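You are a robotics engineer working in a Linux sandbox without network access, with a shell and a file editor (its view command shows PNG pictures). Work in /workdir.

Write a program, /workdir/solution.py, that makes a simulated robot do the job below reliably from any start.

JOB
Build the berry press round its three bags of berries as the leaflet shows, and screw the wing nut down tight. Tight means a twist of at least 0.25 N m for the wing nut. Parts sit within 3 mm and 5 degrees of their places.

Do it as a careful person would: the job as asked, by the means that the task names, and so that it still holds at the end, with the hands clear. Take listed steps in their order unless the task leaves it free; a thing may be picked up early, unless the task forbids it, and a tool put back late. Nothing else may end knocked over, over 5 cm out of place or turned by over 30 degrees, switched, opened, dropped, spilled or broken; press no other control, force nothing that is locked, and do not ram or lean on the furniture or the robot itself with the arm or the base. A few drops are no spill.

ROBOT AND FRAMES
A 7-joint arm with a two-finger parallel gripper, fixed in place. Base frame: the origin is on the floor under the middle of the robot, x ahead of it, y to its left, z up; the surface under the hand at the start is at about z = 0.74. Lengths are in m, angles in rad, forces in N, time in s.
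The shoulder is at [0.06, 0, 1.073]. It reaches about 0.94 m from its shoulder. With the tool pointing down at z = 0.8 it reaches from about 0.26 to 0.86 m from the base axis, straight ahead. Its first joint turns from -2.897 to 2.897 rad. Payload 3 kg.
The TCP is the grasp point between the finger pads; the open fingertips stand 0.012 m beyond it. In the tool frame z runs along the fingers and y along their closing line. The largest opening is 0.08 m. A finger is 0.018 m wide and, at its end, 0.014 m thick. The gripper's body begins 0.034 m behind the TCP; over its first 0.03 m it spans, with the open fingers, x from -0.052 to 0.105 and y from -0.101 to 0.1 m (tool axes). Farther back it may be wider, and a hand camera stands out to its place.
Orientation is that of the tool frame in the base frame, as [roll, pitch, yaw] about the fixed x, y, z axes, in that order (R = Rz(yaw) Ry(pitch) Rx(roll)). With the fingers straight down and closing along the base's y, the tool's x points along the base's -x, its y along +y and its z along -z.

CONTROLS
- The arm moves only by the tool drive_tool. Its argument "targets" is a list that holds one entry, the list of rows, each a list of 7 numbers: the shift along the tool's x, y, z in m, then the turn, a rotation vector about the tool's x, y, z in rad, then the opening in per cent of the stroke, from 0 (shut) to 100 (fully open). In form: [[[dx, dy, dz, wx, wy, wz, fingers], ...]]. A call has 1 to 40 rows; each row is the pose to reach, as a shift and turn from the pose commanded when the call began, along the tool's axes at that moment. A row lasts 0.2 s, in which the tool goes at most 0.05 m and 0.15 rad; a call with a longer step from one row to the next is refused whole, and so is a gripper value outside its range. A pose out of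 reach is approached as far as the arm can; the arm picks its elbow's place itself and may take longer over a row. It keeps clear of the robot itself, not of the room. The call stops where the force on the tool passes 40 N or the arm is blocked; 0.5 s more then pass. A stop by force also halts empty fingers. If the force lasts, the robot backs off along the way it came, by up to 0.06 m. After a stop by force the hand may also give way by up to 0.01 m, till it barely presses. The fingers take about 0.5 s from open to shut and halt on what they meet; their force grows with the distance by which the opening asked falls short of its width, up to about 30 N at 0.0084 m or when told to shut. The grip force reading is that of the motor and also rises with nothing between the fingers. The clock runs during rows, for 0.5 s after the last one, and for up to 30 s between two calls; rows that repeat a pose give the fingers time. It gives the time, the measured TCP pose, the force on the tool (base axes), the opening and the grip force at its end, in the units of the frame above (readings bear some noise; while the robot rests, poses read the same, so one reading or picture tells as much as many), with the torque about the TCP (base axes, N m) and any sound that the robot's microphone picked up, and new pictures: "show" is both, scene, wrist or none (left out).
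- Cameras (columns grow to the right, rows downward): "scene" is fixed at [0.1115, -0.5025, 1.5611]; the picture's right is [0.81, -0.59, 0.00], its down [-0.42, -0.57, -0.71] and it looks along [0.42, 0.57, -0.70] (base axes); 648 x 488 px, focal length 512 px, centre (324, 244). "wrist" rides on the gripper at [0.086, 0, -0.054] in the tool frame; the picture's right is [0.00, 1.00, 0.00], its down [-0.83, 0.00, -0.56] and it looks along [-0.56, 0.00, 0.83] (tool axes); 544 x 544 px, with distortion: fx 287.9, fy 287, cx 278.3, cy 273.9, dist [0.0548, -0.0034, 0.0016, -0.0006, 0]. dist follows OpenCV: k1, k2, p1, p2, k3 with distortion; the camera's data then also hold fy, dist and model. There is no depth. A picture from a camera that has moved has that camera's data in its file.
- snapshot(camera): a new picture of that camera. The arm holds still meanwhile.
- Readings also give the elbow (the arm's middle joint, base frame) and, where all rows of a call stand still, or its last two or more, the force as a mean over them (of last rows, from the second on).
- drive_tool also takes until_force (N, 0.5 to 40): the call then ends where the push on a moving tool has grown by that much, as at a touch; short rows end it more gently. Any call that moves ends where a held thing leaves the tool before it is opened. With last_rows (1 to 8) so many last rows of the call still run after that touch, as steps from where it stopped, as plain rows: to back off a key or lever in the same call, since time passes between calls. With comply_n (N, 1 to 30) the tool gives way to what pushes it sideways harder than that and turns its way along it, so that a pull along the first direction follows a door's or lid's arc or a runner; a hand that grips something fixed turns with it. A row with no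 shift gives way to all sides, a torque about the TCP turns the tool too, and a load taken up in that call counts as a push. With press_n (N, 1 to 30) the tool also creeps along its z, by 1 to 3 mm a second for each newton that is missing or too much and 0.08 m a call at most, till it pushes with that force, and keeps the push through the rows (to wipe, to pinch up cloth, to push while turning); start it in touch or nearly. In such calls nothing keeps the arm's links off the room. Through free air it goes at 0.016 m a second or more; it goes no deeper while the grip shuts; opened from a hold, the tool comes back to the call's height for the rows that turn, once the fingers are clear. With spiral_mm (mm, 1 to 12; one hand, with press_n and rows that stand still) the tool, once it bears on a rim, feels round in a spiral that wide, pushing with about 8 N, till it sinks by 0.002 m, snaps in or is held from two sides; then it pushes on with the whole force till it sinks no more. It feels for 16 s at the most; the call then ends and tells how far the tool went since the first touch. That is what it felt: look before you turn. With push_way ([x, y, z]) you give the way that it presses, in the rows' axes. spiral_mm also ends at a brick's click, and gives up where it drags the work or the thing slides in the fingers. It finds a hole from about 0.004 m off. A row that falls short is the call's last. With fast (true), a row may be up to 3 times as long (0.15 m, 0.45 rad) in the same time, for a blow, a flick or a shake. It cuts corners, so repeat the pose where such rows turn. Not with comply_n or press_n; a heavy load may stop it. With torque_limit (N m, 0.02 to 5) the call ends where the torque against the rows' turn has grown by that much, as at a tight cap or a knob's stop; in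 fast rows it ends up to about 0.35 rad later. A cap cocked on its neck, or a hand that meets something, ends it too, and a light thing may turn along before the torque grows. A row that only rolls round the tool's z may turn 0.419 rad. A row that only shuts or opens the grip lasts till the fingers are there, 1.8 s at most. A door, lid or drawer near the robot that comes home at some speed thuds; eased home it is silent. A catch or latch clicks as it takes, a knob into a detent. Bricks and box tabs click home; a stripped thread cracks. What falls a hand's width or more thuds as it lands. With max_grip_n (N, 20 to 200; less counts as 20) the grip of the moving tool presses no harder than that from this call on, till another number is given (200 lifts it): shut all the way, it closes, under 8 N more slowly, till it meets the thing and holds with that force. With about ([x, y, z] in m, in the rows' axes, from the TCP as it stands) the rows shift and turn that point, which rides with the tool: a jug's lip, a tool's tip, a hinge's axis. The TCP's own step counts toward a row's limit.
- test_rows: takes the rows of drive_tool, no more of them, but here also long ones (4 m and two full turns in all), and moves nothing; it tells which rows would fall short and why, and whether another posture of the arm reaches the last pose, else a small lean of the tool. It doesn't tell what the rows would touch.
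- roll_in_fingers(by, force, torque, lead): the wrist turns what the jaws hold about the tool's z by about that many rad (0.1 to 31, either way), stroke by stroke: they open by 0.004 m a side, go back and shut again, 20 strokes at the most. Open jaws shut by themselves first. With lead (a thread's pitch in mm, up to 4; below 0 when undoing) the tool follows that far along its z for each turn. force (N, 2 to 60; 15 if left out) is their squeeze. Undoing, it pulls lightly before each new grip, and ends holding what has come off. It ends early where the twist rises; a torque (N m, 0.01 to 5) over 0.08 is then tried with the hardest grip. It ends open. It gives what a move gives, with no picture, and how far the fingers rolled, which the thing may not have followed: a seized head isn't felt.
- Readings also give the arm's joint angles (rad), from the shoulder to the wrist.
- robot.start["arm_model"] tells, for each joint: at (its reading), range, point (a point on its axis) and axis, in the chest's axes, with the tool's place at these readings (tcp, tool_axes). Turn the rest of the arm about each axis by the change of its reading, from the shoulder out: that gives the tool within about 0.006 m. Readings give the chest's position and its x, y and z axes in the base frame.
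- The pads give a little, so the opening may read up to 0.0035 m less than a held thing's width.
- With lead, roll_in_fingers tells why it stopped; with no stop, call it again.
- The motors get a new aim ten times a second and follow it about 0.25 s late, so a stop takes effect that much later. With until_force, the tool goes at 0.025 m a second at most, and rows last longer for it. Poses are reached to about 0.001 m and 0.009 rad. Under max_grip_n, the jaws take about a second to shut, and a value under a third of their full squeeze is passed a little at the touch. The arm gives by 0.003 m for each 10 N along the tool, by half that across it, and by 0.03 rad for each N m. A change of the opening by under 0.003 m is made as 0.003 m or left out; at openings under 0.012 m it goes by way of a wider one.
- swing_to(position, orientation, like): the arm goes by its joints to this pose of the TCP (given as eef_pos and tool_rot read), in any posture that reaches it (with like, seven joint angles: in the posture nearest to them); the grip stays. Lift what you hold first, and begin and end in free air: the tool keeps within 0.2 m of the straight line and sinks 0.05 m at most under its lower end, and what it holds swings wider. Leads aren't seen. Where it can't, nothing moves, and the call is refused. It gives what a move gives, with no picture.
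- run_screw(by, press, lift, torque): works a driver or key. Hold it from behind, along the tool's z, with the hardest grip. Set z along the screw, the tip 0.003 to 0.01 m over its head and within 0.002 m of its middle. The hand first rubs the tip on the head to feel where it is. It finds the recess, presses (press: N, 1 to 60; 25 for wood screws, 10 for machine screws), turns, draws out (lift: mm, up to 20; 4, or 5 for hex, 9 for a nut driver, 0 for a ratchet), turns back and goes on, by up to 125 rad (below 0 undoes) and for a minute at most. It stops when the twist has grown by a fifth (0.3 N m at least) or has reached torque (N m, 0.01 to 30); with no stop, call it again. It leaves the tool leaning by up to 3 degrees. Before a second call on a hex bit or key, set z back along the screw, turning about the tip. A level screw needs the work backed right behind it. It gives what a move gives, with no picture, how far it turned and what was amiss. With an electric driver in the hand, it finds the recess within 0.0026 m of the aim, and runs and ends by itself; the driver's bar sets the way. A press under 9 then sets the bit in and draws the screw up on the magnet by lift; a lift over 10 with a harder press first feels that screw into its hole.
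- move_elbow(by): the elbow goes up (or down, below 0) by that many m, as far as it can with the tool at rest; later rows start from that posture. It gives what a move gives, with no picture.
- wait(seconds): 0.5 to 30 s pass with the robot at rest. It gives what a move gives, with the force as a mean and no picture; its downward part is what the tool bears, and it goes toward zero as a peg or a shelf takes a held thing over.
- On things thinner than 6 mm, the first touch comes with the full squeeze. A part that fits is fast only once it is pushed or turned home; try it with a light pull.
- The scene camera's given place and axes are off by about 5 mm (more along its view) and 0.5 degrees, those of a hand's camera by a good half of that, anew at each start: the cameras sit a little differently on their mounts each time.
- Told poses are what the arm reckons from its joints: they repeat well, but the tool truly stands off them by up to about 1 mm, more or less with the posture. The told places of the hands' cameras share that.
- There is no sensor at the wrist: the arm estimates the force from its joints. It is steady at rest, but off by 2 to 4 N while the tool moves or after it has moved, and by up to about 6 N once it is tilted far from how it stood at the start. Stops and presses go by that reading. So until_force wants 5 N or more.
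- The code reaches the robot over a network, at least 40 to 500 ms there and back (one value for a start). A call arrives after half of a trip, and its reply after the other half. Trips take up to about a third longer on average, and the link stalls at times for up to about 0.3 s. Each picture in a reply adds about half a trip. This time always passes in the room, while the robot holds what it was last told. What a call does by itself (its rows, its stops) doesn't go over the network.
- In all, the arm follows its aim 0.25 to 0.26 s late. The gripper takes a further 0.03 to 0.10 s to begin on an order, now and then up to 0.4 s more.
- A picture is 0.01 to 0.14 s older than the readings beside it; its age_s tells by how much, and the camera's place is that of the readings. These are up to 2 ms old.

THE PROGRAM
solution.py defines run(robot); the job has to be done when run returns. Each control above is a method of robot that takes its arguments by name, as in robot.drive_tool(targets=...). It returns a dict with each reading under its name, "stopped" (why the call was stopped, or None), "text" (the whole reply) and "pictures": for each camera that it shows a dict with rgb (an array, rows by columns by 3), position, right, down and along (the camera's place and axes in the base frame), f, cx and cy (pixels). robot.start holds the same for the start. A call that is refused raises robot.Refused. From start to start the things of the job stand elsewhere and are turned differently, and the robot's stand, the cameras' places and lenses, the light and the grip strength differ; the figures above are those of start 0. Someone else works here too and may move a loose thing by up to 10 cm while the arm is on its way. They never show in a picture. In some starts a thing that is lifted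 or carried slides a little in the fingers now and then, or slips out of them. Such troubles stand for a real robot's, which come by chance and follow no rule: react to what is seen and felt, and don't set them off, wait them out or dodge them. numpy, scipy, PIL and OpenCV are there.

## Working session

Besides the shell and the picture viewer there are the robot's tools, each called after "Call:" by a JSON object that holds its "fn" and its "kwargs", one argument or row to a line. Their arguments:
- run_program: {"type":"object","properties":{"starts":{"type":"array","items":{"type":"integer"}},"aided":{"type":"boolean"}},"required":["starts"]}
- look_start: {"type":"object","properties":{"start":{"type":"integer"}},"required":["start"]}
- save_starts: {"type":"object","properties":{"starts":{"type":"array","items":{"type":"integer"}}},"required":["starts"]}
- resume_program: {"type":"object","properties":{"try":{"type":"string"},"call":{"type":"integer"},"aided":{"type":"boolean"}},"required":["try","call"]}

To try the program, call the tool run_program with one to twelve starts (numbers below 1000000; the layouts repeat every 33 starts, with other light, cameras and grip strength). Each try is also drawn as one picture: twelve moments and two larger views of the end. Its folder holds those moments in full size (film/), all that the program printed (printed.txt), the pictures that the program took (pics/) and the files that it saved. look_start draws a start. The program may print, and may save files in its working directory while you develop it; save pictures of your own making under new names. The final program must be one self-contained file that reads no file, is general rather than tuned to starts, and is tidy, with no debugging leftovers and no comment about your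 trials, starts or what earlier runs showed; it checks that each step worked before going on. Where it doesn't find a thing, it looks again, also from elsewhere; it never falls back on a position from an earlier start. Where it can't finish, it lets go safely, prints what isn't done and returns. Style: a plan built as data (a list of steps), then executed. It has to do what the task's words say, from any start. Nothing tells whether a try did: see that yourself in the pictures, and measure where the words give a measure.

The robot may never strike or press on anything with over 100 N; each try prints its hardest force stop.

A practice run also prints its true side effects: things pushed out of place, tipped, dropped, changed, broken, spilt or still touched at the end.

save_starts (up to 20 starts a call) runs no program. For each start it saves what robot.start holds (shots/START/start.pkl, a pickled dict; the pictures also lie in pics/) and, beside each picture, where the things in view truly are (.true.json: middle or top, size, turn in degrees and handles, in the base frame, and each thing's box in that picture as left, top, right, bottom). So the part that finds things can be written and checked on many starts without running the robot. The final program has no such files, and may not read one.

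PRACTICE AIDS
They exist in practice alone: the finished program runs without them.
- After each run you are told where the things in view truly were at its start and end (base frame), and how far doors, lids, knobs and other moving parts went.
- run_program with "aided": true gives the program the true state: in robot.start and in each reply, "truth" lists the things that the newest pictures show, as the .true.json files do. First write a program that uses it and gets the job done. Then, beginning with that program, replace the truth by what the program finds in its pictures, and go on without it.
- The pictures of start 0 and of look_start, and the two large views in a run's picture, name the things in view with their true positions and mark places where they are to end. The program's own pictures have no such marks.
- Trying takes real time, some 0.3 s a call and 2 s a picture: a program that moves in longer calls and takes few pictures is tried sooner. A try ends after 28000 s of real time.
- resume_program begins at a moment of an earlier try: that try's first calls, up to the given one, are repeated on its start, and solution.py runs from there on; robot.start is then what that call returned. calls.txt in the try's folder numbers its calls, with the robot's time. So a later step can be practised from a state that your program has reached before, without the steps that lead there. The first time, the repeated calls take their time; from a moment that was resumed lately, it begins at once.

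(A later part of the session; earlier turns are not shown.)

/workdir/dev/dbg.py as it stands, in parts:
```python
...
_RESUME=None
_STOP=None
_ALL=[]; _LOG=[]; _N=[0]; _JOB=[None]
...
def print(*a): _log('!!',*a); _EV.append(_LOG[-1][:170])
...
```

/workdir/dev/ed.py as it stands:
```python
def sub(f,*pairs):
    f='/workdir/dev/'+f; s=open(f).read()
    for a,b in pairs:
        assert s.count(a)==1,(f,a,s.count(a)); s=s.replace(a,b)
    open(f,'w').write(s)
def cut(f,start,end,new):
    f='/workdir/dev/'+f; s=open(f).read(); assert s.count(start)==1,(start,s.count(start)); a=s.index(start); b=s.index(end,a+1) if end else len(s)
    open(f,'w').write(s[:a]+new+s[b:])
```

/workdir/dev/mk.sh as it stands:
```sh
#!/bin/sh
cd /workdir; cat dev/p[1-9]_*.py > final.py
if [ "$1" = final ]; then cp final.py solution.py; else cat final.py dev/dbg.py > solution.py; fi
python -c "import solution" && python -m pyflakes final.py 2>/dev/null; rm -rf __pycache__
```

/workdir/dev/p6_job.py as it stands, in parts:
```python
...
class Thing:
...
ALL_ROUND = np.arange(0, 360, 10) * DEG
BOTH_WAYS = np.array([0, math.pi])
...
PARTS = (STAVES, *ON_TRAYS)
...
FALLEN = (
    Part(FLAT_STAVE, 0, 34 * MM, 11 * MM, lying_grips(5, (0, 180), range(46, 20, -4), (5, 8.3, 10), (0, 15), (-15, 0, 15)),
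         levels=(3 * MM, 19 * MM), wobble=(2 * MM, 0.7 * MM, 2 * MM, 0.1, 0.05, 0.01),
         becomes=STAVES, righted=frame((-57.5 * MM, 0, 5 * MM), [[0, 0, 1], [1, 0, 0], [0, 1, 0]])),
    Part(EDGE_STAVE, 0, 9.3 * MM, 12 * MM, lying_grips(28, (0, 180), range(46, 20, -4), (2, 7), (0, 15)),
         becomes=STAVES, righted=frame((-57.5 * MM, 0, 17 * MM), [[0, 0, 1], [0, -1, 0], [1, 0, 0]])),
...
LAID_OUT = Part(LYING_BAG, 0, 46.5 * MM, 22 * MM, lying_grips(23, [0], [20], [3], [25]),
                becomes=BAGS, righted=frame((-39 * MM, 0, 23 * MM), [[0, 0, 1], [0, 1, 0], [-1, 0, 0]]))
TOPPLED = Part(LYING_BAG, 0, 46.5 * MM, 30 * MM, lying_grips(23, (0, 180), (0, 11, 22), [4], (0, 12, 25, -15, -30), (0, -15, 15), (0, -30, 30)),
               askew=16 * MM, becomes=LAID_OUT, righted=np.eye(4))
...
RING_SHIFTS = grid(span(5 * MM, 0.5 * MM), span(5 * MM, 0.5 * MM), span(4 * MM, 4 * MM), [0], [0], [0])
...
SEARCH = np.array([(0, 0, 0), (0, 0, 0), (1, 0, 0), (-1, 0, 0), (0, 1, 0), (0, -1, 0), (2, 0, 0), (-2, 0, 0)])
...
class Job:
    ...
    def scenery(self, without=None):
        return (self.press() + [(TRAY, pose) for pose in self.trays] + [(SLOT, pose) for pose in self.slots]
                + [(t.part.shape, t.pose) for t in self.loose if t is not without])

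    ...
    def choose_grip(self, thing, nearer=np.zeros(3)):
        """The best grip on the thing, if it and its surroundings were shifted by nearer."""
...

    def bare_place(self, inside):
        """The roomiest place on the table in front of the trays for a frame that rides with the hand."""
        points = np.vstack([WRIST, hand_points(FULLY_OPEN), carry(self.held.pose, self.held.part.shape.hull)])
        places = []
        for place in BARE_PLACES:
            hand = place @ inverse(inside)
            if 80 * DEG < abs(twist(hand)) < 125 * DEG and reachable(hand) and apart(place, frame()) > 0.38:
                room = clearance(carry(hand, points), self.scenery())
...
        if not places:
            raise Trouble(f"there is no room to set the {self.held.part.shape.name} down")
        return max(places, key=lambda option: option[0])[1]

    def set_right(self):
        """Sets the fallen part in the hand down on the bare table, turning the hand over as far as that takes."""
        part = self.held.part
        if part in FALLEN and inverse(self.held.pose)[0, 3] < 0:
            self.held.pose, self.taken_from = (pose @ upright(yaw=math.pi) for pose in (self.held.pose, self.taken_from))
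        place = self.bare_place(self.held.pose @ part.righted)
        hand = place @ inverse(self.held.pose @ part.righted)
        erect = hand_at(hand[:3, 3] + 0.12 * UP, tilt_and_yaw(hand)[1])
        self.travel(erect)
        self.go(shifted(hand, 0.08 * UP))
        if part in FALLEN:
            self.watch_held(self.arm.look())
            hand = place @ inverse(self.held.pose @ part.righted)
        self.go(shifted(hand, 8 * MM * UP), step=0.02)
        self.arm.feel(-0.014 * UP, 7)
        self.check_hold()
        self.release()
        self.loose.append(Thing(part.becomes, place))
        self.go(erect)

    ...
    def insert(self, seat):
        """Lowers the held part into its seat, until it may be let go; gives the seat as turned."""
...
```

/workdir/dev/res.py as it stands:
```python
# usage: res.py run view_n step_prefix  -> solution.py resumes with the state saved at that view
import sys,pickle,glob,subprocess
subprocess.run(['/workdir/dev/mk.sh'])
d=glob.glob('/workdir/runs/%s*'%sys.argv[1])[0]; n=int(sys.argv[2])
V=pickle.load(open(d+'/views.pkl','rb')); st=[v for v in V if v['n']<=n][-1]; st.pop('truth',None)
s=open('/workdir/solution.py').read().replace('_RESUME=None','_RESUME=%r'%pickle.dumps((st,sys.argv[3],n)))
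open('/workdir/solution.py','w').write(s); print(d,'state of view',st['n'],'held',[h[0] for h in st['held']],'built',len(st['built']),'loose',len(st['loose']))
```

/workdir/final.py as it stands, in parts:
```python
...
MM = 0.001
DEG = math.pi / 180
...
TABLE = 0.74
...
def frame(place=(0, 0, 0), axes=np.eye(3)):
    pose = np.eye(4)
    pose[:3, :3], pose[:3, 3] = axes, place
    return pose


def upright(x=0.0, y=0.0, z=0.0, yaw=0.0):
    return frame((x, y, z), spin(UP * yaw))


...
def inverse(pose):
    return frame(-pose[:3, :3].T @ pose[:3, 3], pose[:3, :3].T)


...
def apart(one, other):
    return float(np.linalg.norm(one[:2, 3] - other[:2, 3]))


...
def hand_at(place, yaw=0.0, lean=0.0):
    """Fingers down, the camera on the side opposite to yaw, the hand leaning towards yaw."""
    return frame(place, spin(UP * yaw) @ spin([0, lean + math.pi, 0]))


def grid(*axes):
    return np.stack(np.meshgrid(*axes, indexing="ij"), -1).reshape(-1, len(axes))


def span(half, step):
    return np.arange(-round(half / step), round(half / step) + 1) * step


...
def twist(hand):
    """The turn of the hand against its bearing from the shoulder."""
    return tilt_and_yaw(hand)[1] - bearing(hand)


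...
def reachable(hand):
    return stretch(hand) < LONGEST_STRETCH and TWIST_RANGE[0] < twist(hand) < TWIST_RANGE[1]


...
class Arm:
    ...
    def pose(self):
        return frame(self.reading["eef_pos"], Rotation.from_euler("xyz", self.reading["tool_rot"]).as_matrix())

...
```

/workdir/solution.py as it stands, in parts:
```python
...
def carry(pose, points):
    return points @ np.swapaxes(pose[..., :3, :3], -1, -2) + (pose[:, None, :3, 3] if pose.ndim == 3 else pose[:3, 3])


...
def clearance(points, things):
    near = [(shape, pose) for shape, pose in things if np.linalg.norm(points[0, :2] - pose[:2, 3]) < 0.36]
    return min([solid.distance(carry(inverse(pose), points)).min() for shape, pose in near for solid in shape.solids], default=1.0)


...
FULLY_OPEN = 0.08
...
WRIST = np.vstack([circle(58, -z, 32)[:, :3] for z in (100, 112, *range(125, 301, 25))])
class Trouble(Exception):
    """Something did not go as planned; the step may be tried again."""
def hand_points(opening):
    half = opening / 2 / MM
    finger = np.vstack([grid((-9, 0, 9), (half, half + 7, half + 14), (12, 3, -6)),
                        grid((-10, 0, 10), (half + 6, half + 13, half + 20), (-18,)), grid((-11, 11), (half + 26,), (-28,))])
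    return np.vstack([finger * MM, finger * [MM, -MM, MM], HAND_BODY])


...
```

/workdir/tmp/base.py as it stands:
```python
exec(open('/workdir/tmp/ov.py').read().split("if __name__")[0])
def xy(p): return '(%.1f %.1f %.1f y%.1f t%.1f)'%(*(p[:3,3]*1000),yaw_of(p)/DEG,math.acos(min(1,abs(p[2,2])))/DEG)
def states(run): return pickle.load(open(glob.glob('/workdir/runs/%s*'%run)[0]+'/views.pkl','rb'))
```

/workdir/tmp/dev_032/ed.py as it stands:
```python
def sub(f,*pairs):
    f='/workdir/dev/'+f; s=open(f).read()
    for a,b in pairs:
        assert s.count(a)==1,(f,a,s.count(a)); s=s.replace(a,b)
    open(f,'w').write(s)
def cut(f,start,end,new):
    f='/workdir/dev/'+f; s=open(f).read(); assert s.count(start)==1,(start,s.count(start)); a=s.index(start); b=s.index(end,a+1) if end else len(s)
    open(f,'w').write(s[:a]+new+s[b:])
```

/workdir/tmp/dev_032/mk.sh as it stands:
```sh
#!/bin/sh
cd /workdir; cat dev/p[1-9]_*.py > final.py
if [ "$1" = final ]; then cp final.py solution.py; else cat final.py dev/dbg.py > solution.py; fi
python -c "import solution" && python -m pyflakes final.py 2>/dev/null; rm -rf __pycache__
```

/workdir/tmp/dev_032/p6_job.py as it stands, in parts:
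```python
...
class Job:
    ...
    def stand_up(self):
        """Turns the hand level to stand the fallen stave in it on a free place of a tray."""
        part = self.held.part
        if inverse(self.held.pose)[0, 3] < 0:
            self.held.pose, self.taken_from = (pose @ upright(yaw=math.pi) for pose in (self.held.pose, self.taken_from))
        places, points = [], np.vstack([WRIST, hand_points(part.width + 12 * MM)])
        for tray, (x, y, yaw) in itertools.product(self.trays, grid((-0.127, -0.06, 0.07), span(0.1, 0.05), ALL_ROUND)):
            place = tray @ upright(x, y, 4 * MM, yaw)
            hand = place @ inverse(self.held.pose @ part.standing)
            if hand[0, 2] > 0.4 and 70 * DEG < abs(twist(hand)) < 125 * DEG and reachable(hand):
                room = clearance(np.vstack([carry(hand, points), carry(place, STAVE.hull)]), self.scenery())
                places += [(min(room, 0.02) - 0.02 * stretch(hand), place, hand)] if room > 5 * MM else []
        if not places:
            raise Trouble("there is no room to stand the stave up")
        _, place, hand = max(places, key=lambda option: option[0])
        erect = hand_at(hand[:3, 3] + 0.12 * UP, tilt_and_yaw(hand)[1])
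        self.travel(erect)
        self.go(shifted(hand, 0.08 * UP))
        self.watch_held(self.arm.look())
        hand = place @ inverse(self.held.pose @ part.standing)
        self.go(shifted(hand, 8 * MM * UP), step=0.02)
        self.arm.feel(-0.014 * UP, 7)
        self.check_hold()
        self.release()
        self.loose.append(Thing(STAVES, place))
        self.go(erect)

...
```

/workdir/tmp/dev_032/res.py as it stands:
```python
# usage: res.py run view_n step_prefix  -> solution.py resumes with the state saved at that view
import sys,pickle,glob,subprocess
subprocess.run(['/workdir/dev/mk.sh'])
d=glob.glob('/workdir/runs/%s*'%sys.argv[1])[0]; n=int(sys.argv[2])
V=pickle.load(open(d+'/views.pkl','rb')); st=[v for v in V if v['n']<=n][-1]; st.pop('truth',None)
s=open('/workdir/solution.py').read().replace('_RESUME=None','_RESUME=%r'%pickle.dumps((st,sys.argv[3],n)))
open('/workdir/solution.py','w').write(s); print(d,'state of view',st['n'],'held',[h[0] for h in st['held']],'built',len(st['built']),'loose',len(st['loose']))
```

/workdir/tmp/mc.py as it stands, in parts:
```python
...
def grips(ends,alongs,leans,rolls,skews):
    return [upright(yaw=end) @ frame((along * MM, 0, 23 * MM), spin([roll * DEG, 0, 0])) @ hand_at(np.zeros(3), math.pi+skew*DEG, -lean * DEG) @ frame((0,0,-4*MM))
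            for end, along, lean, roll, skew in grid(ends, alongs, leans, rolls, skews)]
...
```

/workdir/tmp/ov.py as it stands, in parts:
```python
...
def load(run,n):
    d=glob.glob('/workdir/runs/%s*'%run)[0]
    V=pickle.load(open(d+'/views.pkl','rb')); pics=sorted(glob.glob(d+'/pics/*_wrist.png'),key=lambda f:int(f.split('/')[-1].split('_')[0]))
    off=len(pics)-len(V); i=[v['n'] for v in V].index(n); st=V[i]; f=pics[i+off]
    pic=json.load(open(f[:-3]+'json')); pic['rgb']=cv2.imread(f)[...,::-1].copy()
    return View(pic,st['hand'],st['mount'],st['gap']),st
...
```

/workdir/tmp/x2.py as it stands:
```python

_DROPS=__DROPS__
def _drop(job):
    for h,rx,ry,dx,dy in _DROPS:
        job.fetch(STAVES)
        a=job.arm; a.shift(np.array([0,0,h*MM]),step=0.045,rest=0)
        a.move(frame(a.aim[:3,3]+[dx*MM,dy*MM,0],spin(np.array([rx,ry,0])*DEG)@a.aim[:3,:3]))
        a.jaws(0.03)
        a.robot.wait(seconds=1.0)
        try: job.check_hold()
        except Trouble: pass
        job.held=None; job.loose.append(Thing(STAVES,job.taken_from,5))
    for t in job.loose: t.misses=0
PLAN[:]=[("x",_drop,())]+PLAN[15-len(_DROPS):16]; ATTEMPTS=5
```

```bash
cd /workdir; grep -E "^(8[3-9]|9[0-9]|10[0-9]|11[0-9]|12[01]) " runs/034_start107/all.txt | cut -c1-235; grep "^\[93 " runs/034_start107/log.txt
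```

```text
83 257.8 drive_tool n30 last[-217.1, 315.2, -61.9, 41.0, 0.5, -153.2, 95.6] {} -> [597.4, 473.9, 937.2] rpy[-0.4, -17.4, -160.3] F[0.2, -2.7, -0.1] T[0.15, 0.09, 0.27] gap 0.0770 J[0.1, 0.69, 0.75, 1.7, -0.85, 0.77, -2.23] 
85 265.4 drive_tool n25 last[31.2, -8.2, 110.5, -19.7, -9.5, 129.8, 95.6] {} -> [653.8, 502.1, 841.9] rpy[-0.4, -0.1, 68.9] F[-1.4, -1.9, 1.6] T[0.19, -0.13, 0.15] gap 0.0770 J[0.49, 1.08, 0.37, 1.02, -0.35, 1.1, -0.36] 
86 267.4 drive_tool n5 last[-0.0, -0.1, 35.2, 0.1, -0.0, 0.1, 95.6] {} -> [654.0, 502.0, 806.4] rpy[-0.3, -0.1, 68.9] F[1.5, -1.6, 0.7] T[0.11, 0.29, 0.06] gap 0.0770 J[0.5, 1.14, 0.35, 1.0, -0.36, 1.06, -0.36] 
87 271.4 drive_tool n15 last[0.0, -0.0, 35.4, 0.0, 0.0, -0.0, 95.6] {'until_force': 10} -> [653.6, 502.3, 771.3] rpy[-0.3, -0.1, 68.9] F[-0.4, -3.0, 0.5] T[0.33, 0.05, 0.21] gap 0.0770 J[0.52, 1.21, 0.34, 0.96, -0.37, 1.03, -0.37] 
88 273.6 drive_tool n2 last[0.0, 0.0, 0.0, 0.0, 0.0, 0.0, 0.0] {} -> [653.8, 502.5, 771.8] rpy[-0.3, 0.0, 68.9] F[-0.6, -2.3, 2.7] T[0.27, 0.07, 0.25] gap 0.0562 J[0.52, 1.21, 0.34, 0.96, -0.37, 1.03, -0.37] 
89 275.3 drive_tool n3 last[-0.0, 0.0, -25.0, 0.0, 0.0, -0.0, 0.0] {} -> [653.6, 501.8, 795.5] rpy[-0.4, -0.1, 68.9] F[0.1, -1.2, 0.8] T[0.25, 0.19, 0.09] gap 0.0562 J[0.51, 1.16, 0.35, 1.0, -0.36, 1.04, -0.36] 
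90 280.8 drive_tool n21 last[440.7, 132.7, -92.2, 0.0, 0.0, -51.3, 0.0] {} -> [369.6, 139.5, 889.0] rpy[0.0, 0.2, 120.1] F[0.1, -1.7, 0.2] T[0.15, 0.19, 0.21] gap 0.0562 J[-0.0, -0.27, 0.5, 2.91, 0.28, 0.49, -1.87] 
91 282.3 drive_tool n2 last[-0.0, -0.1, 40.3, -0.0, 0.1, 0.0, 0.0] {} -> [370.0, 139.8, 847.8] rpy[0.0, 0.3, 120.1] F[-0.4, -1.6, 1.0] T[0.24, 0.0, 0.05] gap 0.0562 J[-0.07, -0.1, 0.54, 2.91, 0.17, 0.32, -1.79] 
92 284.3 drive_tool n5 last[0.0, 0.0, 72.0, 0.0, 0.0, 0.0, 0.0] {} -> [369.8, 140.1, 776.1] rpy[0.0, 0.1, 120.1] F[-0.2, -1.3, 0.1] T[0.2, -0.04, 0.05] gap 0.0562 J[0.04, 0.25, 0.22, 2.83, -0.63, 0.09, -1.21] 
93 286.3 drive_tool n6 last[0.0, 0.0, 14.0, 0.0, -0.0, -0.0, 0.0] {'until_force': 7} -> [369.4, 139.5, 768.0] rpy[-0.1, 0.1, 120.1] F[-0.1, -1.0, -0.9] T[0.17, 0.12, 0.02] gap 0.0559 J[0.1, 0.28, 0.15, 2.82, -0.68, 0.06, -1.17] stopped
94 287.9 drive_tool n2 last[0.0, 0.0, 0.0, 0.0, 0.0, 0.0, 93.1] {} -> [369.4, 139.5, 768.1] rpy[-0.1, 0.1, 120.1] F[0.0, -0.9, 0.4] T[0.18, 0.11, 0.03] gap 0.0747 J[0.1, 0.28, 0.15, 2.82, -0.68, 0.06, -1.17] 
95 290.6 drive_tool n8 last[-0.0, 0.0, -85.0, 0.0, 0.0, 0.0, 93.1] {} -> [369.4, 139.7, 852.6] rpy[-0.1, 0.1, 120.1] F[0.2, -1.8, 0.2] T[0.17, 0.17, 0.1] gap 0.0747 J[-0.21, -0.13, 0.7, 2.91, 0.26, 0.34, -1.85] 
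96 292.0 drive_tool n2 last[0.0, 0.0, -34.8, 0.0, 0.0, -0.0, 93.1] {} -> [369.5, 139.7, 887.7] rpy[-0.1, 0.1, 120.1] F[0.3, -1.9, 0.9] T[0.22, 0.05, 0.17] gap 0.0747 J[-0.13, -0.29, 0.64, 2.9, 0.36, 0.5, -1.92] 
97 296.4 drive_tool n16 last[-26.4, 56.0, -47.5, 9.6, 15.3, -63.8, 85.6] {} -> [331.4, 136.4, 919.4] rpy[4.4, -9.7, 159.8] F[1.3, -0.3, 1.0] T[0.17, 0.32, 0.2] gap 0.0688 J[1.18, -0.78, -0.96, 3.03, -1.1, 0.76, -1.57]  SHORT
99 299.9 drive_tool n4 last[20.1, -9.0, -117.5, 0.0, 0.0, 0.0, 85.6] {} -> [331.1, 135.8, 1039.5] rpy[4.4, -9.7, 159.7] F[-0.3, -1.9, -0.2] T[0.2, 0.1, 0.0] gap 0.0688 J[1.19, -1.1, -0.67, 2.9, -0.78, 1.19, -1.71] 
100 303.4 swing_to n1 last[0.0, 0.0, 0.0, 0.0, 0.0, 0.0, 0.0] {'position': [0.5067517372511097, 0.22452813913430864, 1.153], 'orientation': [-3.141592653589793, 2.220446049250313e-16, -2.67588379898054], 'like': [0.4657088546092531, 0.
101 308.9 drive_tool n18 last[168.1, -0.9, 337.6, 13.6, -22.4, 62.2, 85.6] {} -> [356.9, 148.8, 815.7] rpy[-0.4, 24.9, -36.7] F[0.0, -2.3, 1.3] T[0.15, 0.19, 0.18] gap 0.0688 J[-1.06, -0.45, 1.84, 2.99, -0.04, -0.04, 1.51] 
103 312.5 drive_tool n6 last[-93.4, 0.4, -200.4, 0.0, 0.0, 0.0, 85.6] {} -> [356.9, 148.0, 1036.3] rpy[-0.2, 24.8, -36.7] F[-0.5, -2.3, 0.6] T[0.25, 0.07, 0.16] gap 0.0688 J[0.07, -0.87, 0.61, 2.9, 0.08, 0.83, 1.12] 
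104 315.2 swing_to n1 last[0.0, 0.0, 0.0, 0.0, 0.0, 0.0, 0.0] {'position': [0.5074255115488512, 0.22318246260682942, 1.153], 'orientation': [-3.141592653589793, 4.440892098500626e-16, -2.6788936619878587], 'like': [0.4626989916019343, 
105 321.1 drive_tool n24 last[148.7, -37.6, 337.3, -25.3, -15.7, -114.6, 85.6] {} -> [391.2, 123.1, 815.3] rpy[0.1, 24.9, 143.1] F[1.1, -1.3, 2.9] T[0.09, 0.11, 0.07] gap 0.0688 J[0.58, 0.16, -0.31, 2.65, 0.62, 0.71, -2.77] 
107 330.1 drive_tool n36 last[-47.0, 0.3, -0.3, 76.0, 0.0, 163.1, 85.6] {} -> [356.8, 148.4, 836.4] rpy[0.0, 25.0, -36.7] F[-0.3, -0.7, 1.9] T[0.3, 0.14, 0.32] gap 0.0688 J[-0.84, -0.4, 1.52, 3.0, -0.39, 0.07, 1.72] 
108 332.2 drive_tool n5 last[13.2, -0.2, 28.3, -0.0, -0.0, -0.0, 85.6] {} -> [356.8, 148.3, 804.5] rpy[0.1, 24.9, -36.7] F[0.3, -1.5, -0.1] T[0.27, 0.12, 0.03] gap 0.0688 J[-1.17, -0.47, 1.87, 2.96, -0.39, -0.06, 1.78] 
109 334.0 drive_tool n4 last[-0.1, -0.8, 0.0, 0.0, 0.0, 0.0, 85.6] {} -> [356.0, 147.7, 804.7] rpy[0.1, 24.9, -36.6] F[-0.5, -1.7, 2.2] T[0.34, 0.17, 0.13] gap 0.0688 J[-1.17, -0.47, 1.86, 2.97, -0.39, -0.06, 1.78] 
110 338.2 drive_tool n16 last[16.5, -0.0, 35.3, -0.0, 0.0, 0.0, 85.6] {'until_force': 10} -> [356.5, 147.7, 765.1] rpy[0.1, 24.9, -36.7] F[1.8, -1.1, 0.9] T[0.16, 0.3, 0.16] gap 0.0688 J[-1.41, -0.61, 2.14, 2.92, -0.38, -0.2, 1.85] 
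111 339.8 drive_tool n2 last[0.0, 0.0, 0.0, 0.0, 0.0, 0.0, 0.0] {} -> [356.3, 147.8, 765.2] rpy[0.1, 24.9, -36.7] F[0.0, -1.7, 1.4] T[0.22, 0.21, 0.19] gap 0.0451 J[-1.41, -0.61, 2.14, 2.92, -0.38, -0.19, 1.85] 
112 341.4 drive_tool n3 last[-10.6, 0.0, -22.7, -0.0, 0.0, 0.0, 0.0] {} -> [356.0, 147.7, 790.9] rpy[0.1, 24.9, -36.6] F[-1.4, -1.8, -2.5] T[0.29, -0.03, 0.15] gap 0.0451 J[-1.27, -0.52, 1.98, 2.95, -0.38, -0.11, 1.79] 
113 344.3 drive_tool n7 last[-108.4, 0.0, -232.5, 0.0, 0.0, 0.0, 0.0] {} -> [355.8, 147.2, 1047.0] rpy[0.1, 24.9, -36.6] F[-0.1, -1.0, 0.6] T[0.2, 0.17, 0.23] gap 0.0451 J[0.12, -0.87, 0.55, 2.89, 0.02, 0.87, 1.16] 
114 347.1 swing_to n1 last[0.0, 0.0, 0.0, 0.0, 0.0, 0.0, 0.0] {'position': [0.5078595364332226, 0.2223102238445615, 1.153], 'orientation': [-3.141592653589793, 2.220446049250313e-16, -2.68084217768856], 'like': [0.46075047590123347, 0.
115 351.5 drive_tool n17 last[159.7, -10.9, 232.7, 0.3, 0.1, -83.8, 0.0] {} -> [369.5, 141.5, 920.5] rpy[0.3, -0.3, 110.3] F[2.7, -1.4, 0.2] T[0.21, 0.43, 0.01] gap 0.0451 J[0.58, -0.36, -0.18, 2.9, -0.12, 0.6, -1.41] 
116 354.5 drive_tool n10 last[-0.2, 0.1, 40.1, -0.1, 64.9, 0.0, 0.0] {} -> [369.5, 141.7, 880.7] rpy[0.4, -65.1, 110.1] F[0.8, -1.6, 0.4] T[0.47, 0.27, 0.12] gap 0.0451 J[0.52, 0.19, 0.35, 2.57, -0.98, 1.4, -0.3] 
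117 356.5 drive_tool n5 last[-65.3, 0.0, 30.4, 0.0, 0.0, 0.0, 0.0] {} -> [369.8, 142.2, 807.8] rpy[0.4, -65.0, 109.6] F[-1.2, -0.6, -0.8] T[0.31, 0.1, 0.29] gap 0.0451 J[0.57, 0.43, 0.27, 2.5, -1.06, 1.34, -0.16] 
118 358.7 drive_tool n6 last[-12.7, 0.0, 5.9, -0.0, -0.0, 0.0, 0.0] {'until_force': 7} -> [370.2, 141.9, 799.9] rpy[0.3, -65.0, 109.6] F[-0.5, -0.8, 3.9] T[0.52, 0.24, 0.23] gap 0.0451 J[0.57, 0.46, 0.27, 2.48, -1.07, 1.34, -0.14] stop
119 360.4 drive_tool n2 last[0.0, 0.0, 0.0, 0.0, 0.0, 0.0, 73.1] {} -> [369.5, 141.5, 800.2] rpy[0.4, -65.0, 109.6] F[-0.8, -0.6, 1.7] T[0.4, 0.18, 0.29] gap 0.0581 J[0.57, 0.46, 0.27, 2.48, -1.07, 1.34, -0.14] 
120 362.9 drive_tool n8 last[77.0, 0.0, -35.9, 0.0, 0.0, 0.0, 73.1] {} -> [369.4, 141.5, 884.9] rpy[0.4, -65.0, 109.6] F[-1.0, -0.1, 0.1] T[0.22, 0.21, 0.12] gap 0.0581 J[0.56, 0.18, 0.32, 2.57, -0.96, 1.4, -0.32] 
121 365.9 drive_tool n10 last[32.1, 0.0, -14.9, -0.0, -65.0, 0.0, 73.1] {} -> [369.4, 142.3, 920.5] rpy[0.2, 0.0, 110.1] F[-0.7, -2.0, 2.2] T[0.35, 0.0, 0.01] gap 0.0581 J[0.58, -0.36, -0.17, 2.9, -0.11, 0.6, -1.42] 
[93 284s]   stop {'until_force': 7} [0.3694, 0.1395, 0.768] F [-0.1, -1.0, -0.9] T [0.17, 0.12, 0.02] gap 0.0559 stopped in row 6: the force on the tool passed its limit at 40 N (the readings are from after the stop); the commanded pose is now the measured one 
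```

```bash
cd /workdir && python - <<'E'
import sys; sys.path.insert(0,'dev')
from ed import *
sub('p6_job.py',('''BARE_PLACES = [upright(x, y, TABLE, yaw) for x, y, yaw in grid((0.33, 0.37, 0.41), span(0.21, 0.07), ALL_ROUND)]''',
'''BARE_PLACES = [upright(x, y, TABLE, yaw) for x, y, yaw in grid(np.arange(0.3, 0.47, 0.04), np.arange(-0.25, 0.51, 0.05), ALL_ROUND)
               if math.hypot(x, y) > 0.42]'''),
(''' and reachable(hand) and apart(place, frame()) > 0.38:''',''' and reachable(hand):'''),
('''                places += [(min(room, 0.06) - 0.02 * abs(abs(twist(hand)) - 90 * DEG), place)] if room > 5 * MM else []''',
'''                merit = min(room, 0.04) + 0.25 * min(apart(place, frame()), 0.54) - 0.01 * abs(abs(twist(hand)) - 90 * DEG)
                places += [(merit, place)] if room > 5 * MM else []'''),
('''The roomiest place on the table in front of the trays for a frame that rides with the hand.''','''A roomy place on the table in front of the trays, not too near the robot, for a frame that rides with the hand.'''))
E
dev/mk.sh; cat > tmp/b3.py <<'E'
exec(open('/workdir/tmp/base.py').read())
P={p.shape.name:p for p in PARTS}
class A: aim=hand_at((0.5,0.3,1.0))
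for d in sorted(glob.glob('runs/027_*')+glob.glob('runs/032_*')):
    V=pickle.load(open(d+'/views.pkl','rb'))
    st=next((v for v in V if len(v['built'])==2 and not v['held']),None)
    if st is None: continue
    j=Job.__new__(Job); j.arm=A; j.pan=st['pan']; j.trays=st['trays']; j.slots=[]
    j.built=[Thing(P[n],p) for n,p in st['built']]; j.loose=[Thing(P[n],p) for n,p in st['loose'] if n in P and n!='bag']
    out=d[5:]
    for part,g in ((TOPPLED,TOPPLED.grips[1]),(LAID_OUT,LAID_OUT.grips[0]),(FALLEN[0],FALLEN[0].grips[1])):
        j.held=Thing(part,inverse(g))
        try: pl=j.bare_place(j.held.pose@part.righted)
        except Trouble: out+=' NONE'; continue
        h=pl@inverse(j.held.pose@part.righted)
        out+=' | (%.2f %.2f) r%.2f tw%4.0f'%(*pl[:2,3],apart(pl,frame()),twist(h)/DEG)
        if part is TOPPLED: out+=' ends %s'%[int(j.choose_grip(Thing(LAID_OUT,pl@upright(yaw=e))) is not None) for e in BOTH_WAYS]
    print(out,flush=True)
E
timeout 550 python tmp/b3.py
```

```text
027_start21 | (0.34 0.50) r0.60 tw  89 ends [1, 1] | (0.34 0.50) r0.60 tw  89 | (0.34 0.50) r0.60 tw  89
027_start22 | (0.34 0.50) r0.60 tw  89 ends [1, 1] | (0.34 0.50) r0.60 tw  89 | (0.34 0.50) r0.60 tw  89
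027_start23 | (0.30 0.45) r0.54 tw  88 ends [1, 1] | (0.30 0.45) r0.54 tw  88 | (0.34 0.50) r0.60 tw  89
027_start24 | (0.42 0.30) r0.52 tw -90 ends [1, 0] | (0.42 0.30) r0.52 tw 120 | (0.30 0.50) r0.58 tw 115
027_start25 | (0.30 0.45) r0.54 tw  88 ends [1, 1] | (0.30 0.45) r0.54 tw  88 | (0.30 0.45) r0.54 tw  88
027_start26 | (0.30 0.45) r0.54 tw  88 ends [1, 1] | (0.30 0.45) r0.54 tw  88 | (0.34 0.50) r0.60 tw  89
027_start27 | (0.34 0.50) r0.60 tw  89 ends [1, 1] | (0.34 0.50) r0.60 tw  89 | (0.34 0.50) r0.60 tw  89
027_start28 | (0.34 0.45) r0.56 tw  92 ends [1, 1] | (0.34 0.50) r0.60 tw  89 | (0.34 0.50) r0.60 tw  89
027_start29 | (0.30 0.45) r0.54 tw  88 ends [1, 1] | (0.30 0.45) r0.54 tw  88 | (0.34 0.50) r0.60 tw  89
027_start30 | (0.30 0.45) r0.54 tw  88 ends [1, 1] | (0.30 0.45) r0.54 tw  88 | (0.34 0.50) r0.60 tw  89
027_start31 | (0.34 0.50) r0.60 tw  89 ends [1, 1] | (0.34 0.50) r0.60 tw  89 | (0.34 0.50) r0.60 tw  89
027_start32 | (0.34 0.45) r0.56 tw  92 ends [1, 1] | (0.34 0.50) r0.60 tw  89 | (0.34 0.50) r0.60 tw  89
032_start101 | (0.30 0.45) r0.54 tw  88 ends [1, 1] | (0.30 0.45) r0.54 tw  88 | (0.30 0.45) r0.54 tw  88
032_start102 | (0.30 0.30) r0.42 tw -91 ends [1, 0] | (0.30 0.35) r0.46 tw  94 | (0.46 -0.25) r0.52 tw -87
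032_start103 | (0.34 0.45) r0.56 tw  92 ends [1, 1] | (0.34 0.50) r0.60 tw  89 | (0.34 0.50) r0.60 tw  89
032_start104 | (0.30 0.45) r0.54 tw  88 ends [1, 1] | (0.30 0.45) r0.54 tw  88 | (0.34 0.50) r0.60 tw  89
032_start105 | (0.34 0.30) r0.45 tw -87 ends [1, 0] | (0.30 0.45) r0.54 tw 118 | (0.30 0.45) r0.54 tw  88
032_start106 | (0.30 0.45) r0.54 tw  88 ends [1, 1] | (0.30 0.45) r0.54 tw  88 | (0.34 0.50) r0.60 tw  89
032_start107 | (0.30 0.45) r0.54 tw  88 ends [1, 1] | (0.30 0.45) r0.54 tw  88 | (0.34 0.50) r0.60 tw  89
032_start108 | (0.34 0.50) r0.60 tw  89 ends [1, 1] | (0.34 0.50) r0.60 tw  89 | (0.34 0.50) r0.60 tw  89
032_start109 | (0.34 0.50) r0.60 tw  89 ends [1, 1] | (0.34 0.50) r0.60 tw  89 | (0.34 0.50) r0.60 tw  89
032_start110 | (0.30 0.45) r0.54 tw  88 ends [1, 1] | (0.30 0.45) r0.54 tw  88 | (0.34 0.50) r0.60 tw  89
032_start111 | (0.34 0.50) r0.60 tw  89 ends [1, 1] | (0.34 0.50) r0.60 tw  89 | (0.34 0.50) r0.60 tw  89
032_start112 | (0.34 0.50) r0.60 tw  89 ends [1, 1] | (0.34 0.50) r0.60 tw  89 | (0.34 0.50) r0.60 tw  89
```

```bash
cd /workdir && python - <<'E'
import sys; sys.path.insert(0,'dev')
from ed import *
cut('p6_job.py','    def bare_place(','    def set_right(','''    def bare_place(self):
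        """A roomy place for the fallen part in the hand: on the table in front of the trays, not too near the robot."""
        part, points = self.held.part, np.vstack([WRIST, hand_points(FULLY_OPEN)])
        places = []
        for place in BARE_PLACES:
            hands = [place @ inverse(self.held.pose @ part.righted)]
            if part is TOPPLED:     # either end may turn out to be the head
                hands += [place @ upright(yaw=end) @ LAID_OUT.grips[0] for end in BOTH_WAYS]
            aslant = abs(abs(twist(hands[-1])) - 90 * DEG)
            if all(map(reachable, hands)) and (part is TOPPLED or aslant < 30 * DEG):
                body = carry(hands[0] @ self.held.pose, part.shape.hull)
                room = clearance(np.vstack([body, *(carry(hand, points) for hand in hands)]), self.scenery())
                if room > 5 * MM:
                    places.append((min(room, 0.04) + 0.25 * min(apart(place, frame()), 0.54) - 0.01 * aslant, place))
        if not places:
            raise Trouble(f"there is no room to set the {part.shape.name} down")
        return max(places, key=lambda option: option[0])[1]

''')
sub('p6_job.py',('self.bare_place(self.held.pose @ part.righted)','self.bare_place()'))
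E
dev/mk.sh; sed -i 's/j.bare_place(j.held.pose@part.righted)/j.bare_place()/; s/sorted(glob.glob(.runs\/027_\*.)+glob.glob(.runs\/032_\*.))/["runs\/027_start24","runs\/032_start102","runs\/032_start105","runs\/032_start107"]/' tmp/b3.py; time python tmp/b3.py; python dev/res.py 033_start107 80 'stand bag 3' && sed -i 's/^_STOP=None/_STOP="stand stave 1 "/' solution.py
```

```text
027_start24 | (0.34 0.30) r0.45 tw  63 ends [1, 1] | (0.42 0.30) r0.52 tw 120 | (0.30 0.50) r0.58 tw 115
032_start102 | (0.42 -0.25) r0.49 tw  95 ends [1, 1] | (0.30 0.35) r0.46 tw  64 | (0.46 -0.25) r0.52 tw -67
032_start105 | (0.30 0.30) r0.42 tw  59 ends [1, 1] | (0.30 0.45) r0.54 tw 118 | (0.30 0.45) r0.54 tw  88
032_start107 | (0.30 0.50) r0.58 tw 126 ends [1, 1] | (0.30 0.45) r0.54 tw  88 | (0.34 0.50) r0.60 tw  89
/workdir/runs/033_start107 state of view 80 held [] built 2 loose 16
real	0m35.027s
user	0m35.049s
sys	0m0.044s
```

```bash
cd /workdir && python - <<'E'
import sys; sys.path.insert(0,'dev')
from ed import *
sub('p6_job.py',('aslant = abs(abs(twist(hands[-1])) - 90 * DEG)','aslant = abs(abs(twist(hands[-1])) - 98 * DEG)      # the wrist turns over most easily sideways'),('aslant < 30 * DEG','aslant < 26 * DEG'))
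E
python dev/res.py 033_start107 80 'stand bag 3' && sed -i 's/^_STOP=None/_STOP="stand stave 1 "/' solution.py
```

```text
/workdir/runs/033_start107 state of view 80 held [] built 2 loose 16
```

Call:
{"fn": "resume_program", "kwargs": {
  "try": "033_start107",
  "call": 80
}}

```text
start 107: the program ran to its end; ended at 412 s after 57 calls; force stops 0; side effects: none; picture: runs/035_start107/film.png
truly, at the start (base frame, m): berry press pan middle [0.586, 0.087, 0.837], turned -89.0 degrees; muslin berry bag middle [0.676, 0.49, 0.783], turned -88.0 degrees; muslin berry bag middle [0.68, 0.4, 0.783], turned -88.0 degrees; muslin berry bag middle [0.683, 0.31, 0.783], turned -88.0 degrees; press stave middle [0.496, 0.492, 0.801], turned -88.0 degrees; press stave middle [0.498, 0.442, 0.801], turned -88.0 degrees; press stave middle [0.5, 0.392, 0.801], turned -88.0 degrees; press stave middle [0.502, 0.343, 0.801], turned -88.0 degrees; press stave middle [0.504, 0.293, 0.801], turned -88.0 degrees; press stave middle [0.581, 0.496, 0.801], turned -88.0 degrees; press stave middle [0.583, 0.446, 0.801], turned -88.0 degrees; press stave middle [0.585, 0.396, 0.801], turned -88.0 degrees; press stave middle [0.587, 0.346, 0.801], turned -88.0 degrees; press stave middle [0.589, 0.296, 0.801], turned -88.0 degrees; basket hoop middle [0.645, -0.158, 0.754], turned -89.0 degrees; pressing board middle [0.485, -0.143, 0.758], turned -89.0 degrees
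truly, at the end (base frame, m): berry press pan middle [0.586, 0.087, 0.837], turned -89.0 degrees; muslin berry bag middle [0.585, 0.057, 0.815], turned 43.0 degrees; muslin berry bag middle [0.583, 0.116, 0.815], turned 110.0 degrees; muslin berry bag middle [0.635, 0.088, 0.815], turned -96.0 degrees; press stave middle [0.496, 0.492, 0.801], turned -88.0 degrees; press stave middle [0.498, 0.442, 0.801], turned -88.0 degrees; press stave middle [0.5, 0.393, 0.801], turned -88.0 degrees; press stave middle [0.502, 0.343, 0.801], turned -88.0 degrees; press stave middle [0.504, 0.293, 0.801], turned -88.0 degrees; press stave middle [0.581, 0.496, 0.801], turned -88.0 degrees; press stave middle [0.583, 0.446, 0.801], turned -88.0 degrees; press stave middle [0.585, 0.396, 0.801], turned -88.0 degrees; press stave middle [0.587, 0.346, 0.801], turned -88.0 degrees; press stave middle [0.589, 0.296, 0.801], turned -88.0 degrees; basket hoop middle [0.645, -0.158, 0.754], turned -89.0 degrees; pressing board middle [0.485, -0.143, 0.758], turned -89.0 degrees
[137 412s] !! The press is built and the wing nut is tight.
cpu 10
```

```bash
cd /workdir && grep -vE "track pan" runs/035_start107/log.txt | cut -c1-200 | tail -22; grep -E "until|SHORT" runs/035_start107/all.txt | cut -c1-235;  cat tmp/drop.py; grep -n "drop" runs/031_start31/solution.py | tail -5 | cut -c1-250
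```

```text
[81 0s]   stop {'seconds': 0.5} [0.6345, 0.088, 0.9297] F [0.4, -1.5, 1.1] T [0.08, 0.12, 0.02] gap 0.0588  
[82 250s] STEP stand bag 3 between the ribs
[84 258s]   down True lying bag3 (654.5 501.9 744.0 y98.8 t0.0)
[96 296s]   stop {'until_force': 7} [0.3004, 0.4998, 0.7674] F [-0.6, -1.2, 1.6] T [0.19, 0.12, 0.23] gap 0.0559 stopped in row 6: touch; the commanded pose now lies on the row's line, as far along as
[99 303s] stood (300.0 500.0 740.0 y-140.0 t0.0)
[101 305s]   stop {'position': [0.2763655337924591, 0.4507615287341015, 1.153], 'orientation': [-3.141592653589793, 0.0, -2.01831630195223], 'like': [1.123276351637564, 0.2, 0.0, 1.8, 0.0, 1.1, 2.2204
[105 325s]   ring 0.89 (301.4 499.6 740.0 y-146.3 t0.0)
[107 334s]   ring 0.23 (301.4 499.6 740.0 y33.7 t0.0)
[107 334s]   down True lying bag2 (301.4 499.6 740.0 y-146.3 t0.0)
[116 365s]   stop {'until_force': 7} [0.2966, 0.4505, 0.8028] F [-1.0, 0.1, 1.8] T [0.08, 0.15, 0.09] gap 0.0451 stopped in row 5: touch; the commanded pose now lies on the row's line, as far along as
[119 374s] stood (300.0 450.0 740.0 y-20.0 t0.0)
[123 380s]   tri bag 0.70 (299.8 448.8 740.8 y-0.0 t0.2)
[123 380s]   tri bag 0.14 (290.7 443.0 743.1 y0.0 t0.4)
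[123 380s]   close True bag (299.6 448.9 740.0 y-20.0 t0.0) hand (299.8 450.0 879.4 y-19.8 t13.0)
[129 395s]   track bag held 0.68 n 127 [ 1.3 -0.  -0.7] [ 0.1 -0.3  0. ]
[129 395s]   held (-14.8 -0.2 67.1 y-0.0 t13.3)
[133 404s]   in (0.3 -0.5 0.9 y0.0 t0.2) F [1.8, -0.6, 3.4]
[136 409s]   track bag  0.77 n 98 [-0.6 -0.1  0. ] [ 0. -0. -0.]
[136 409s] STEP let go
[137 412s] !! The press is built and the wing nut is tight.
90 276.9 drive_tool n14 last[0.0, -0.0, 34.2, 0.0, 0.0, -0.0, 95.6] {'until_force': 10} -> [655.3, 501.2, 772.0] rpy[0.1, -0.2, 69.0] F[0.7, -2.8, 2.5] T[0.33, 0.21, 0.07] gap 0.0770 J[0.52, 1.21, 0.34, 0.96, -0.37, 1.03, -0.36] 
96 297.7 drive_tool n6 last[0.0, 0.0, 14.0, 0.0, -0.0, 0.0, 0.0] {'until_force': 7} -> [300.4, 499.8, 767.4] rpy[-0.3, 0.0, -169.8] F[-0.6, -1.2, 1.6] T[0.19, 0.12, 0.23] gap 0.0559 J[0.38, 0.75, 0.7, 2.1, -0.88, 0.61, -1.61] stopped i
110 349.2 drive_tool n16 last[16.3, -0.0, 35.0, 0.0, 0.0, 0.0, 85.6] {'until_force': 10} -> [283.7, 487.2, 766.2] rpy[0.0, 25.1, 33.8] F[0.1, -0.5, -0.4] T[0.12, 0.03, 0.06] gap 0.0688 J[1.75, 0.68, -0.66, 2.34, -0.82, -0.18, 1.52] 
116 366.8 drive_tool n6 last[-12.7, 0.0, 5.9, 0.0, -0.0, 0.0, 0.0] {'until_force': 7} -> [296.6, 450.5, 802.8] rpy[0.1, -64.8, 159.9] F[-1.0, 0.1, 1.8] T[0.08, 0.15, 0.09] gap 0.0451 J[1.54, 0.62, -0.14, 2.13, -1.17, 1.17, -0.44] stopp
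125 386.9 drive_tool n11 last[-5.9, 0.0, 25.7, 0.0, -0.0, -0.0, 85.6] {'until_force': 10} -> [299.5, 448.8, 809.4] rpy[-0.1, -13.0, 159.8] F[0.1, -2.1, 1.4] T[0.2, -0.02, 0.25] gap 0.0688 J[1.2, 0.38, -0.1, 2.35, -0.46, 0.43, -1.26] 
133 404.4 drive_tool n10 last[-5.4, -0.0, 23.0, 0.0, -0.0, -0.0, 0.0] {'until_force': 9.0} -> [582.9, 116.3, 845.7] rpy[0.0, -13.4, 141.2] F[1.8, -0.6, 3.4] T[0.13, 0.18, 0.03] gap 0.0451 J[0.72, 0.36, -0.46, 2.37, -0.11, 0.32, -2.07] 
# drop.py run call drops : resume with slots rebuilt from the log, drop staves, go on
import sys,re,pickle,glob,subprocess,numpy as np
exec(open('/workdir/final.py').read())
subprocess.run(['/workdir/dev/mk.sh'])
d=glob.glob('/workdir/runs/%s*'%sys.argv[1])[0]; k=int(sys.argv[2]); log=open(d+'/log.txt').read()
n=int(re.search(r'\[(\d+) \d+s\] STEP stand stave %d in'%k,log).group(1))
st=[v for v in pickle.load(open(d+'/views.pkl','rb')) if v['n']<=n][-1]; st.pop('truth',None)
st['built'].append(('stave',on_ring(69.7*MM,SOCKETS[k-2],FLOOR)))
m=re.findall(r'\[(\d+) \d+s\]   close True stave \(([-\d.]+) ([-\d.]+) ([-\d.]+) y([-\d.]+)',log)
st['more']=dict(slots=[upright(float(x)*MM,float(y)*MM,float(z)*MM,float(a)*DEG) for c,x,y,z,a in m if int(c)<n])
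s=open('/workdir/solution.py').read().replace('_RESUME=None','_RESUME=%r'%pickle.dumps((st,'x',n)))+open('/workdir/tmp/x2.py').read().replace('__DROPS__',sys.argv[3])
open('/workdir/solution.py','w').write(s); print('call',n,len(st['built']),[l[0] for l in st['loose']])
1126:                if part is STAVES and self.dropped_at is None:
1127:                    self.dropped_at = thing.pose
1529:    _V.append(dict(n=_N[0],hand=v.hand,mount=v.mount,gap=s.gap,pan=j.pan,table=TABLE,trays=list(j.trays),more=dict(slots=list(j.slots),dropped_at=j.dropped_at),loose=T(j.loose),built=T(j.built),held=T([j.held] if j.held else []),truth=s.robot.tr
1590:def _drop(job):
1601:PLAN[:]=[("x",_drop,())]+PLAN[15-len(_DROPS):16]; ATTEMPTS=5
```

```bash
cd /workdir && tail -16 runs/031_start31/solution.py | cut -c1-220; D=$(grep "^_DROPS" runs/031_start31/solution.py | cut -d= -f2-); python tmp/drop.py 027_start31 9 "$D"
```

```text
    open('all.txt','w').write('\n'.join(_ALL)+'\n'); open('log.txt','w').write('\n'.join(_LOG)+'\n'); _pk.dump(_V,open('views.pkl','wb'))
    _print('\n'.join(_EV[-10:])); _print('cpu %.0f'%(_tm.process_time()-t))

_DROPS=[(60,5,2,0,-6),(40,2,12,-8,0)]
def _drop(job):
    for h,rx,ry,dx,dy in _DROPS:
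        job.fetch(STAVES)
        a=job.arm; a.shift(np.array([0,0,h*MM]),step=0.045,rest=0)
        a.move(frame(a.aim[:3,3]+[dx*MM,dy*MM,0],spin(np.array([rx,ry,0])*DEG)@a.aim[:3,:3]))
        a.jaws(0.03)
        a.robot.wait(seconds=1.0)
        try: job.check_hold()
        except Trouble: pass
        job.held=None; job.loose.append(Thing(STAVES,job.taken_from,5))
    for t in job.loose: t.misses=0
PLAN[:]=[("x",_drop,())]+PLAN[15-len(_DROPS):16]; ATTEMPTS=5
call 221 11 ['stave', 'hoop', 'stave', 'block', 'board', 'nut', 'washer']
```

Call:
{"fn": "resume_program", "kwargs": {
  "try": "027_start31",
  "call": 221
}}

```text
start 31: the program ran to its end; ended at 657 s after 115 calls; force stops 0; side effects: none; picture: runs/036_start31/film.png
truly, at the start (base frame, m): berry press pan middle [0.594, 0.152, 0.837], turned -91.0 degrees; muslin berry bag middle [0.704, 0.54, 0.783], turned -94.0 degrees; muslin berry bag middle [0.698, 0.451, 0.783], turned -94.0 degrees; muslin berry bag middle [0.691, 0.361, 0.783], turned -94.0 degrees; press stave middle [0.525, 0.563, 0.801], turned -94.0 degrees; press stave middle [0.522, 0.513, 0.801], turned -94.0 degrees; press stave middle [0.518, 0.463, 0.801], turned -94.0 degrees; press stave middle [0.515, 0.414, 0.801], turned -94.0 degrees; press stave middle [0.511, 0.364, 0.801], turned -94.0 degrees; press stave middle [0.61, 0.557, 0.801], turned -94.0 degrees; press stave middle [0.606, 0.507, 0.801], turned -94.0 degrees; press stave middle [0.603, 0.457, 0.801], turned -94.0 degrees; press stave middle [0.599, 0.408, 0.801], turned -94.0 degrees; press stave middle [0.596, 0.358, 0.801], turned -94.0 degrees; basket hoop middle [0.621, -0.095, 0.754], turned -87.0 degrees; pressing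 board middle [0.46, -0.087, 0.758], turned -87.0 degrees
truly, at the end (base frame, m): berry press pan middle [0.594, 0.152, 0.837], turned -91.0 degrees; muslin berry bag middle [0.593, 0.121, 0.815], turned -34.0 degrees; muslin berry bag middle [0.644, 0.152, 0.815], turned 155.0 degrees; muslin berry bag middle [0.592, 0.184, 0.815], turned -5.0 degrees; press stave middle [0.631, 0.218, 0.833], turned -108.0 degrees; press stave middle [0.679, 0.151, 0.833], turned -1.0 degrees; press stave middle [0.63, 0.085, 0.833], turned 107.0 degrees; press stave middle [0.552, 0.112, 0.833], turned -145.0 degrees; press stave middle [0.539, 0.153, 0.833], turned 179.0 degrees; press stave middle [0.553, 0.194, 0.833], turned -37.0 degrees; press stave middle [0.588, 0.219, 0.833], turned -73.0 degrees; press stave middle [0.666, 0.192, 0.833], turned -145.0 degrees; press stave middle [0.665, 0.11, 0.833], turned -37.0 degrees; press stave middle [0.586, 0.086, 0.833], turned -109.0 degrees; basket hoop middle [0.621, -0.095, 0.754], turned -87.0 degrees; pressing board middle [0.46, -0.087, 0.758], turned -87.0 degrees
[253 455s] !! stand stave 9 in its socket: the stave is not where it was seen
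[336 657s] !! The press is built and the wing nut is tight.
cpu 49
```

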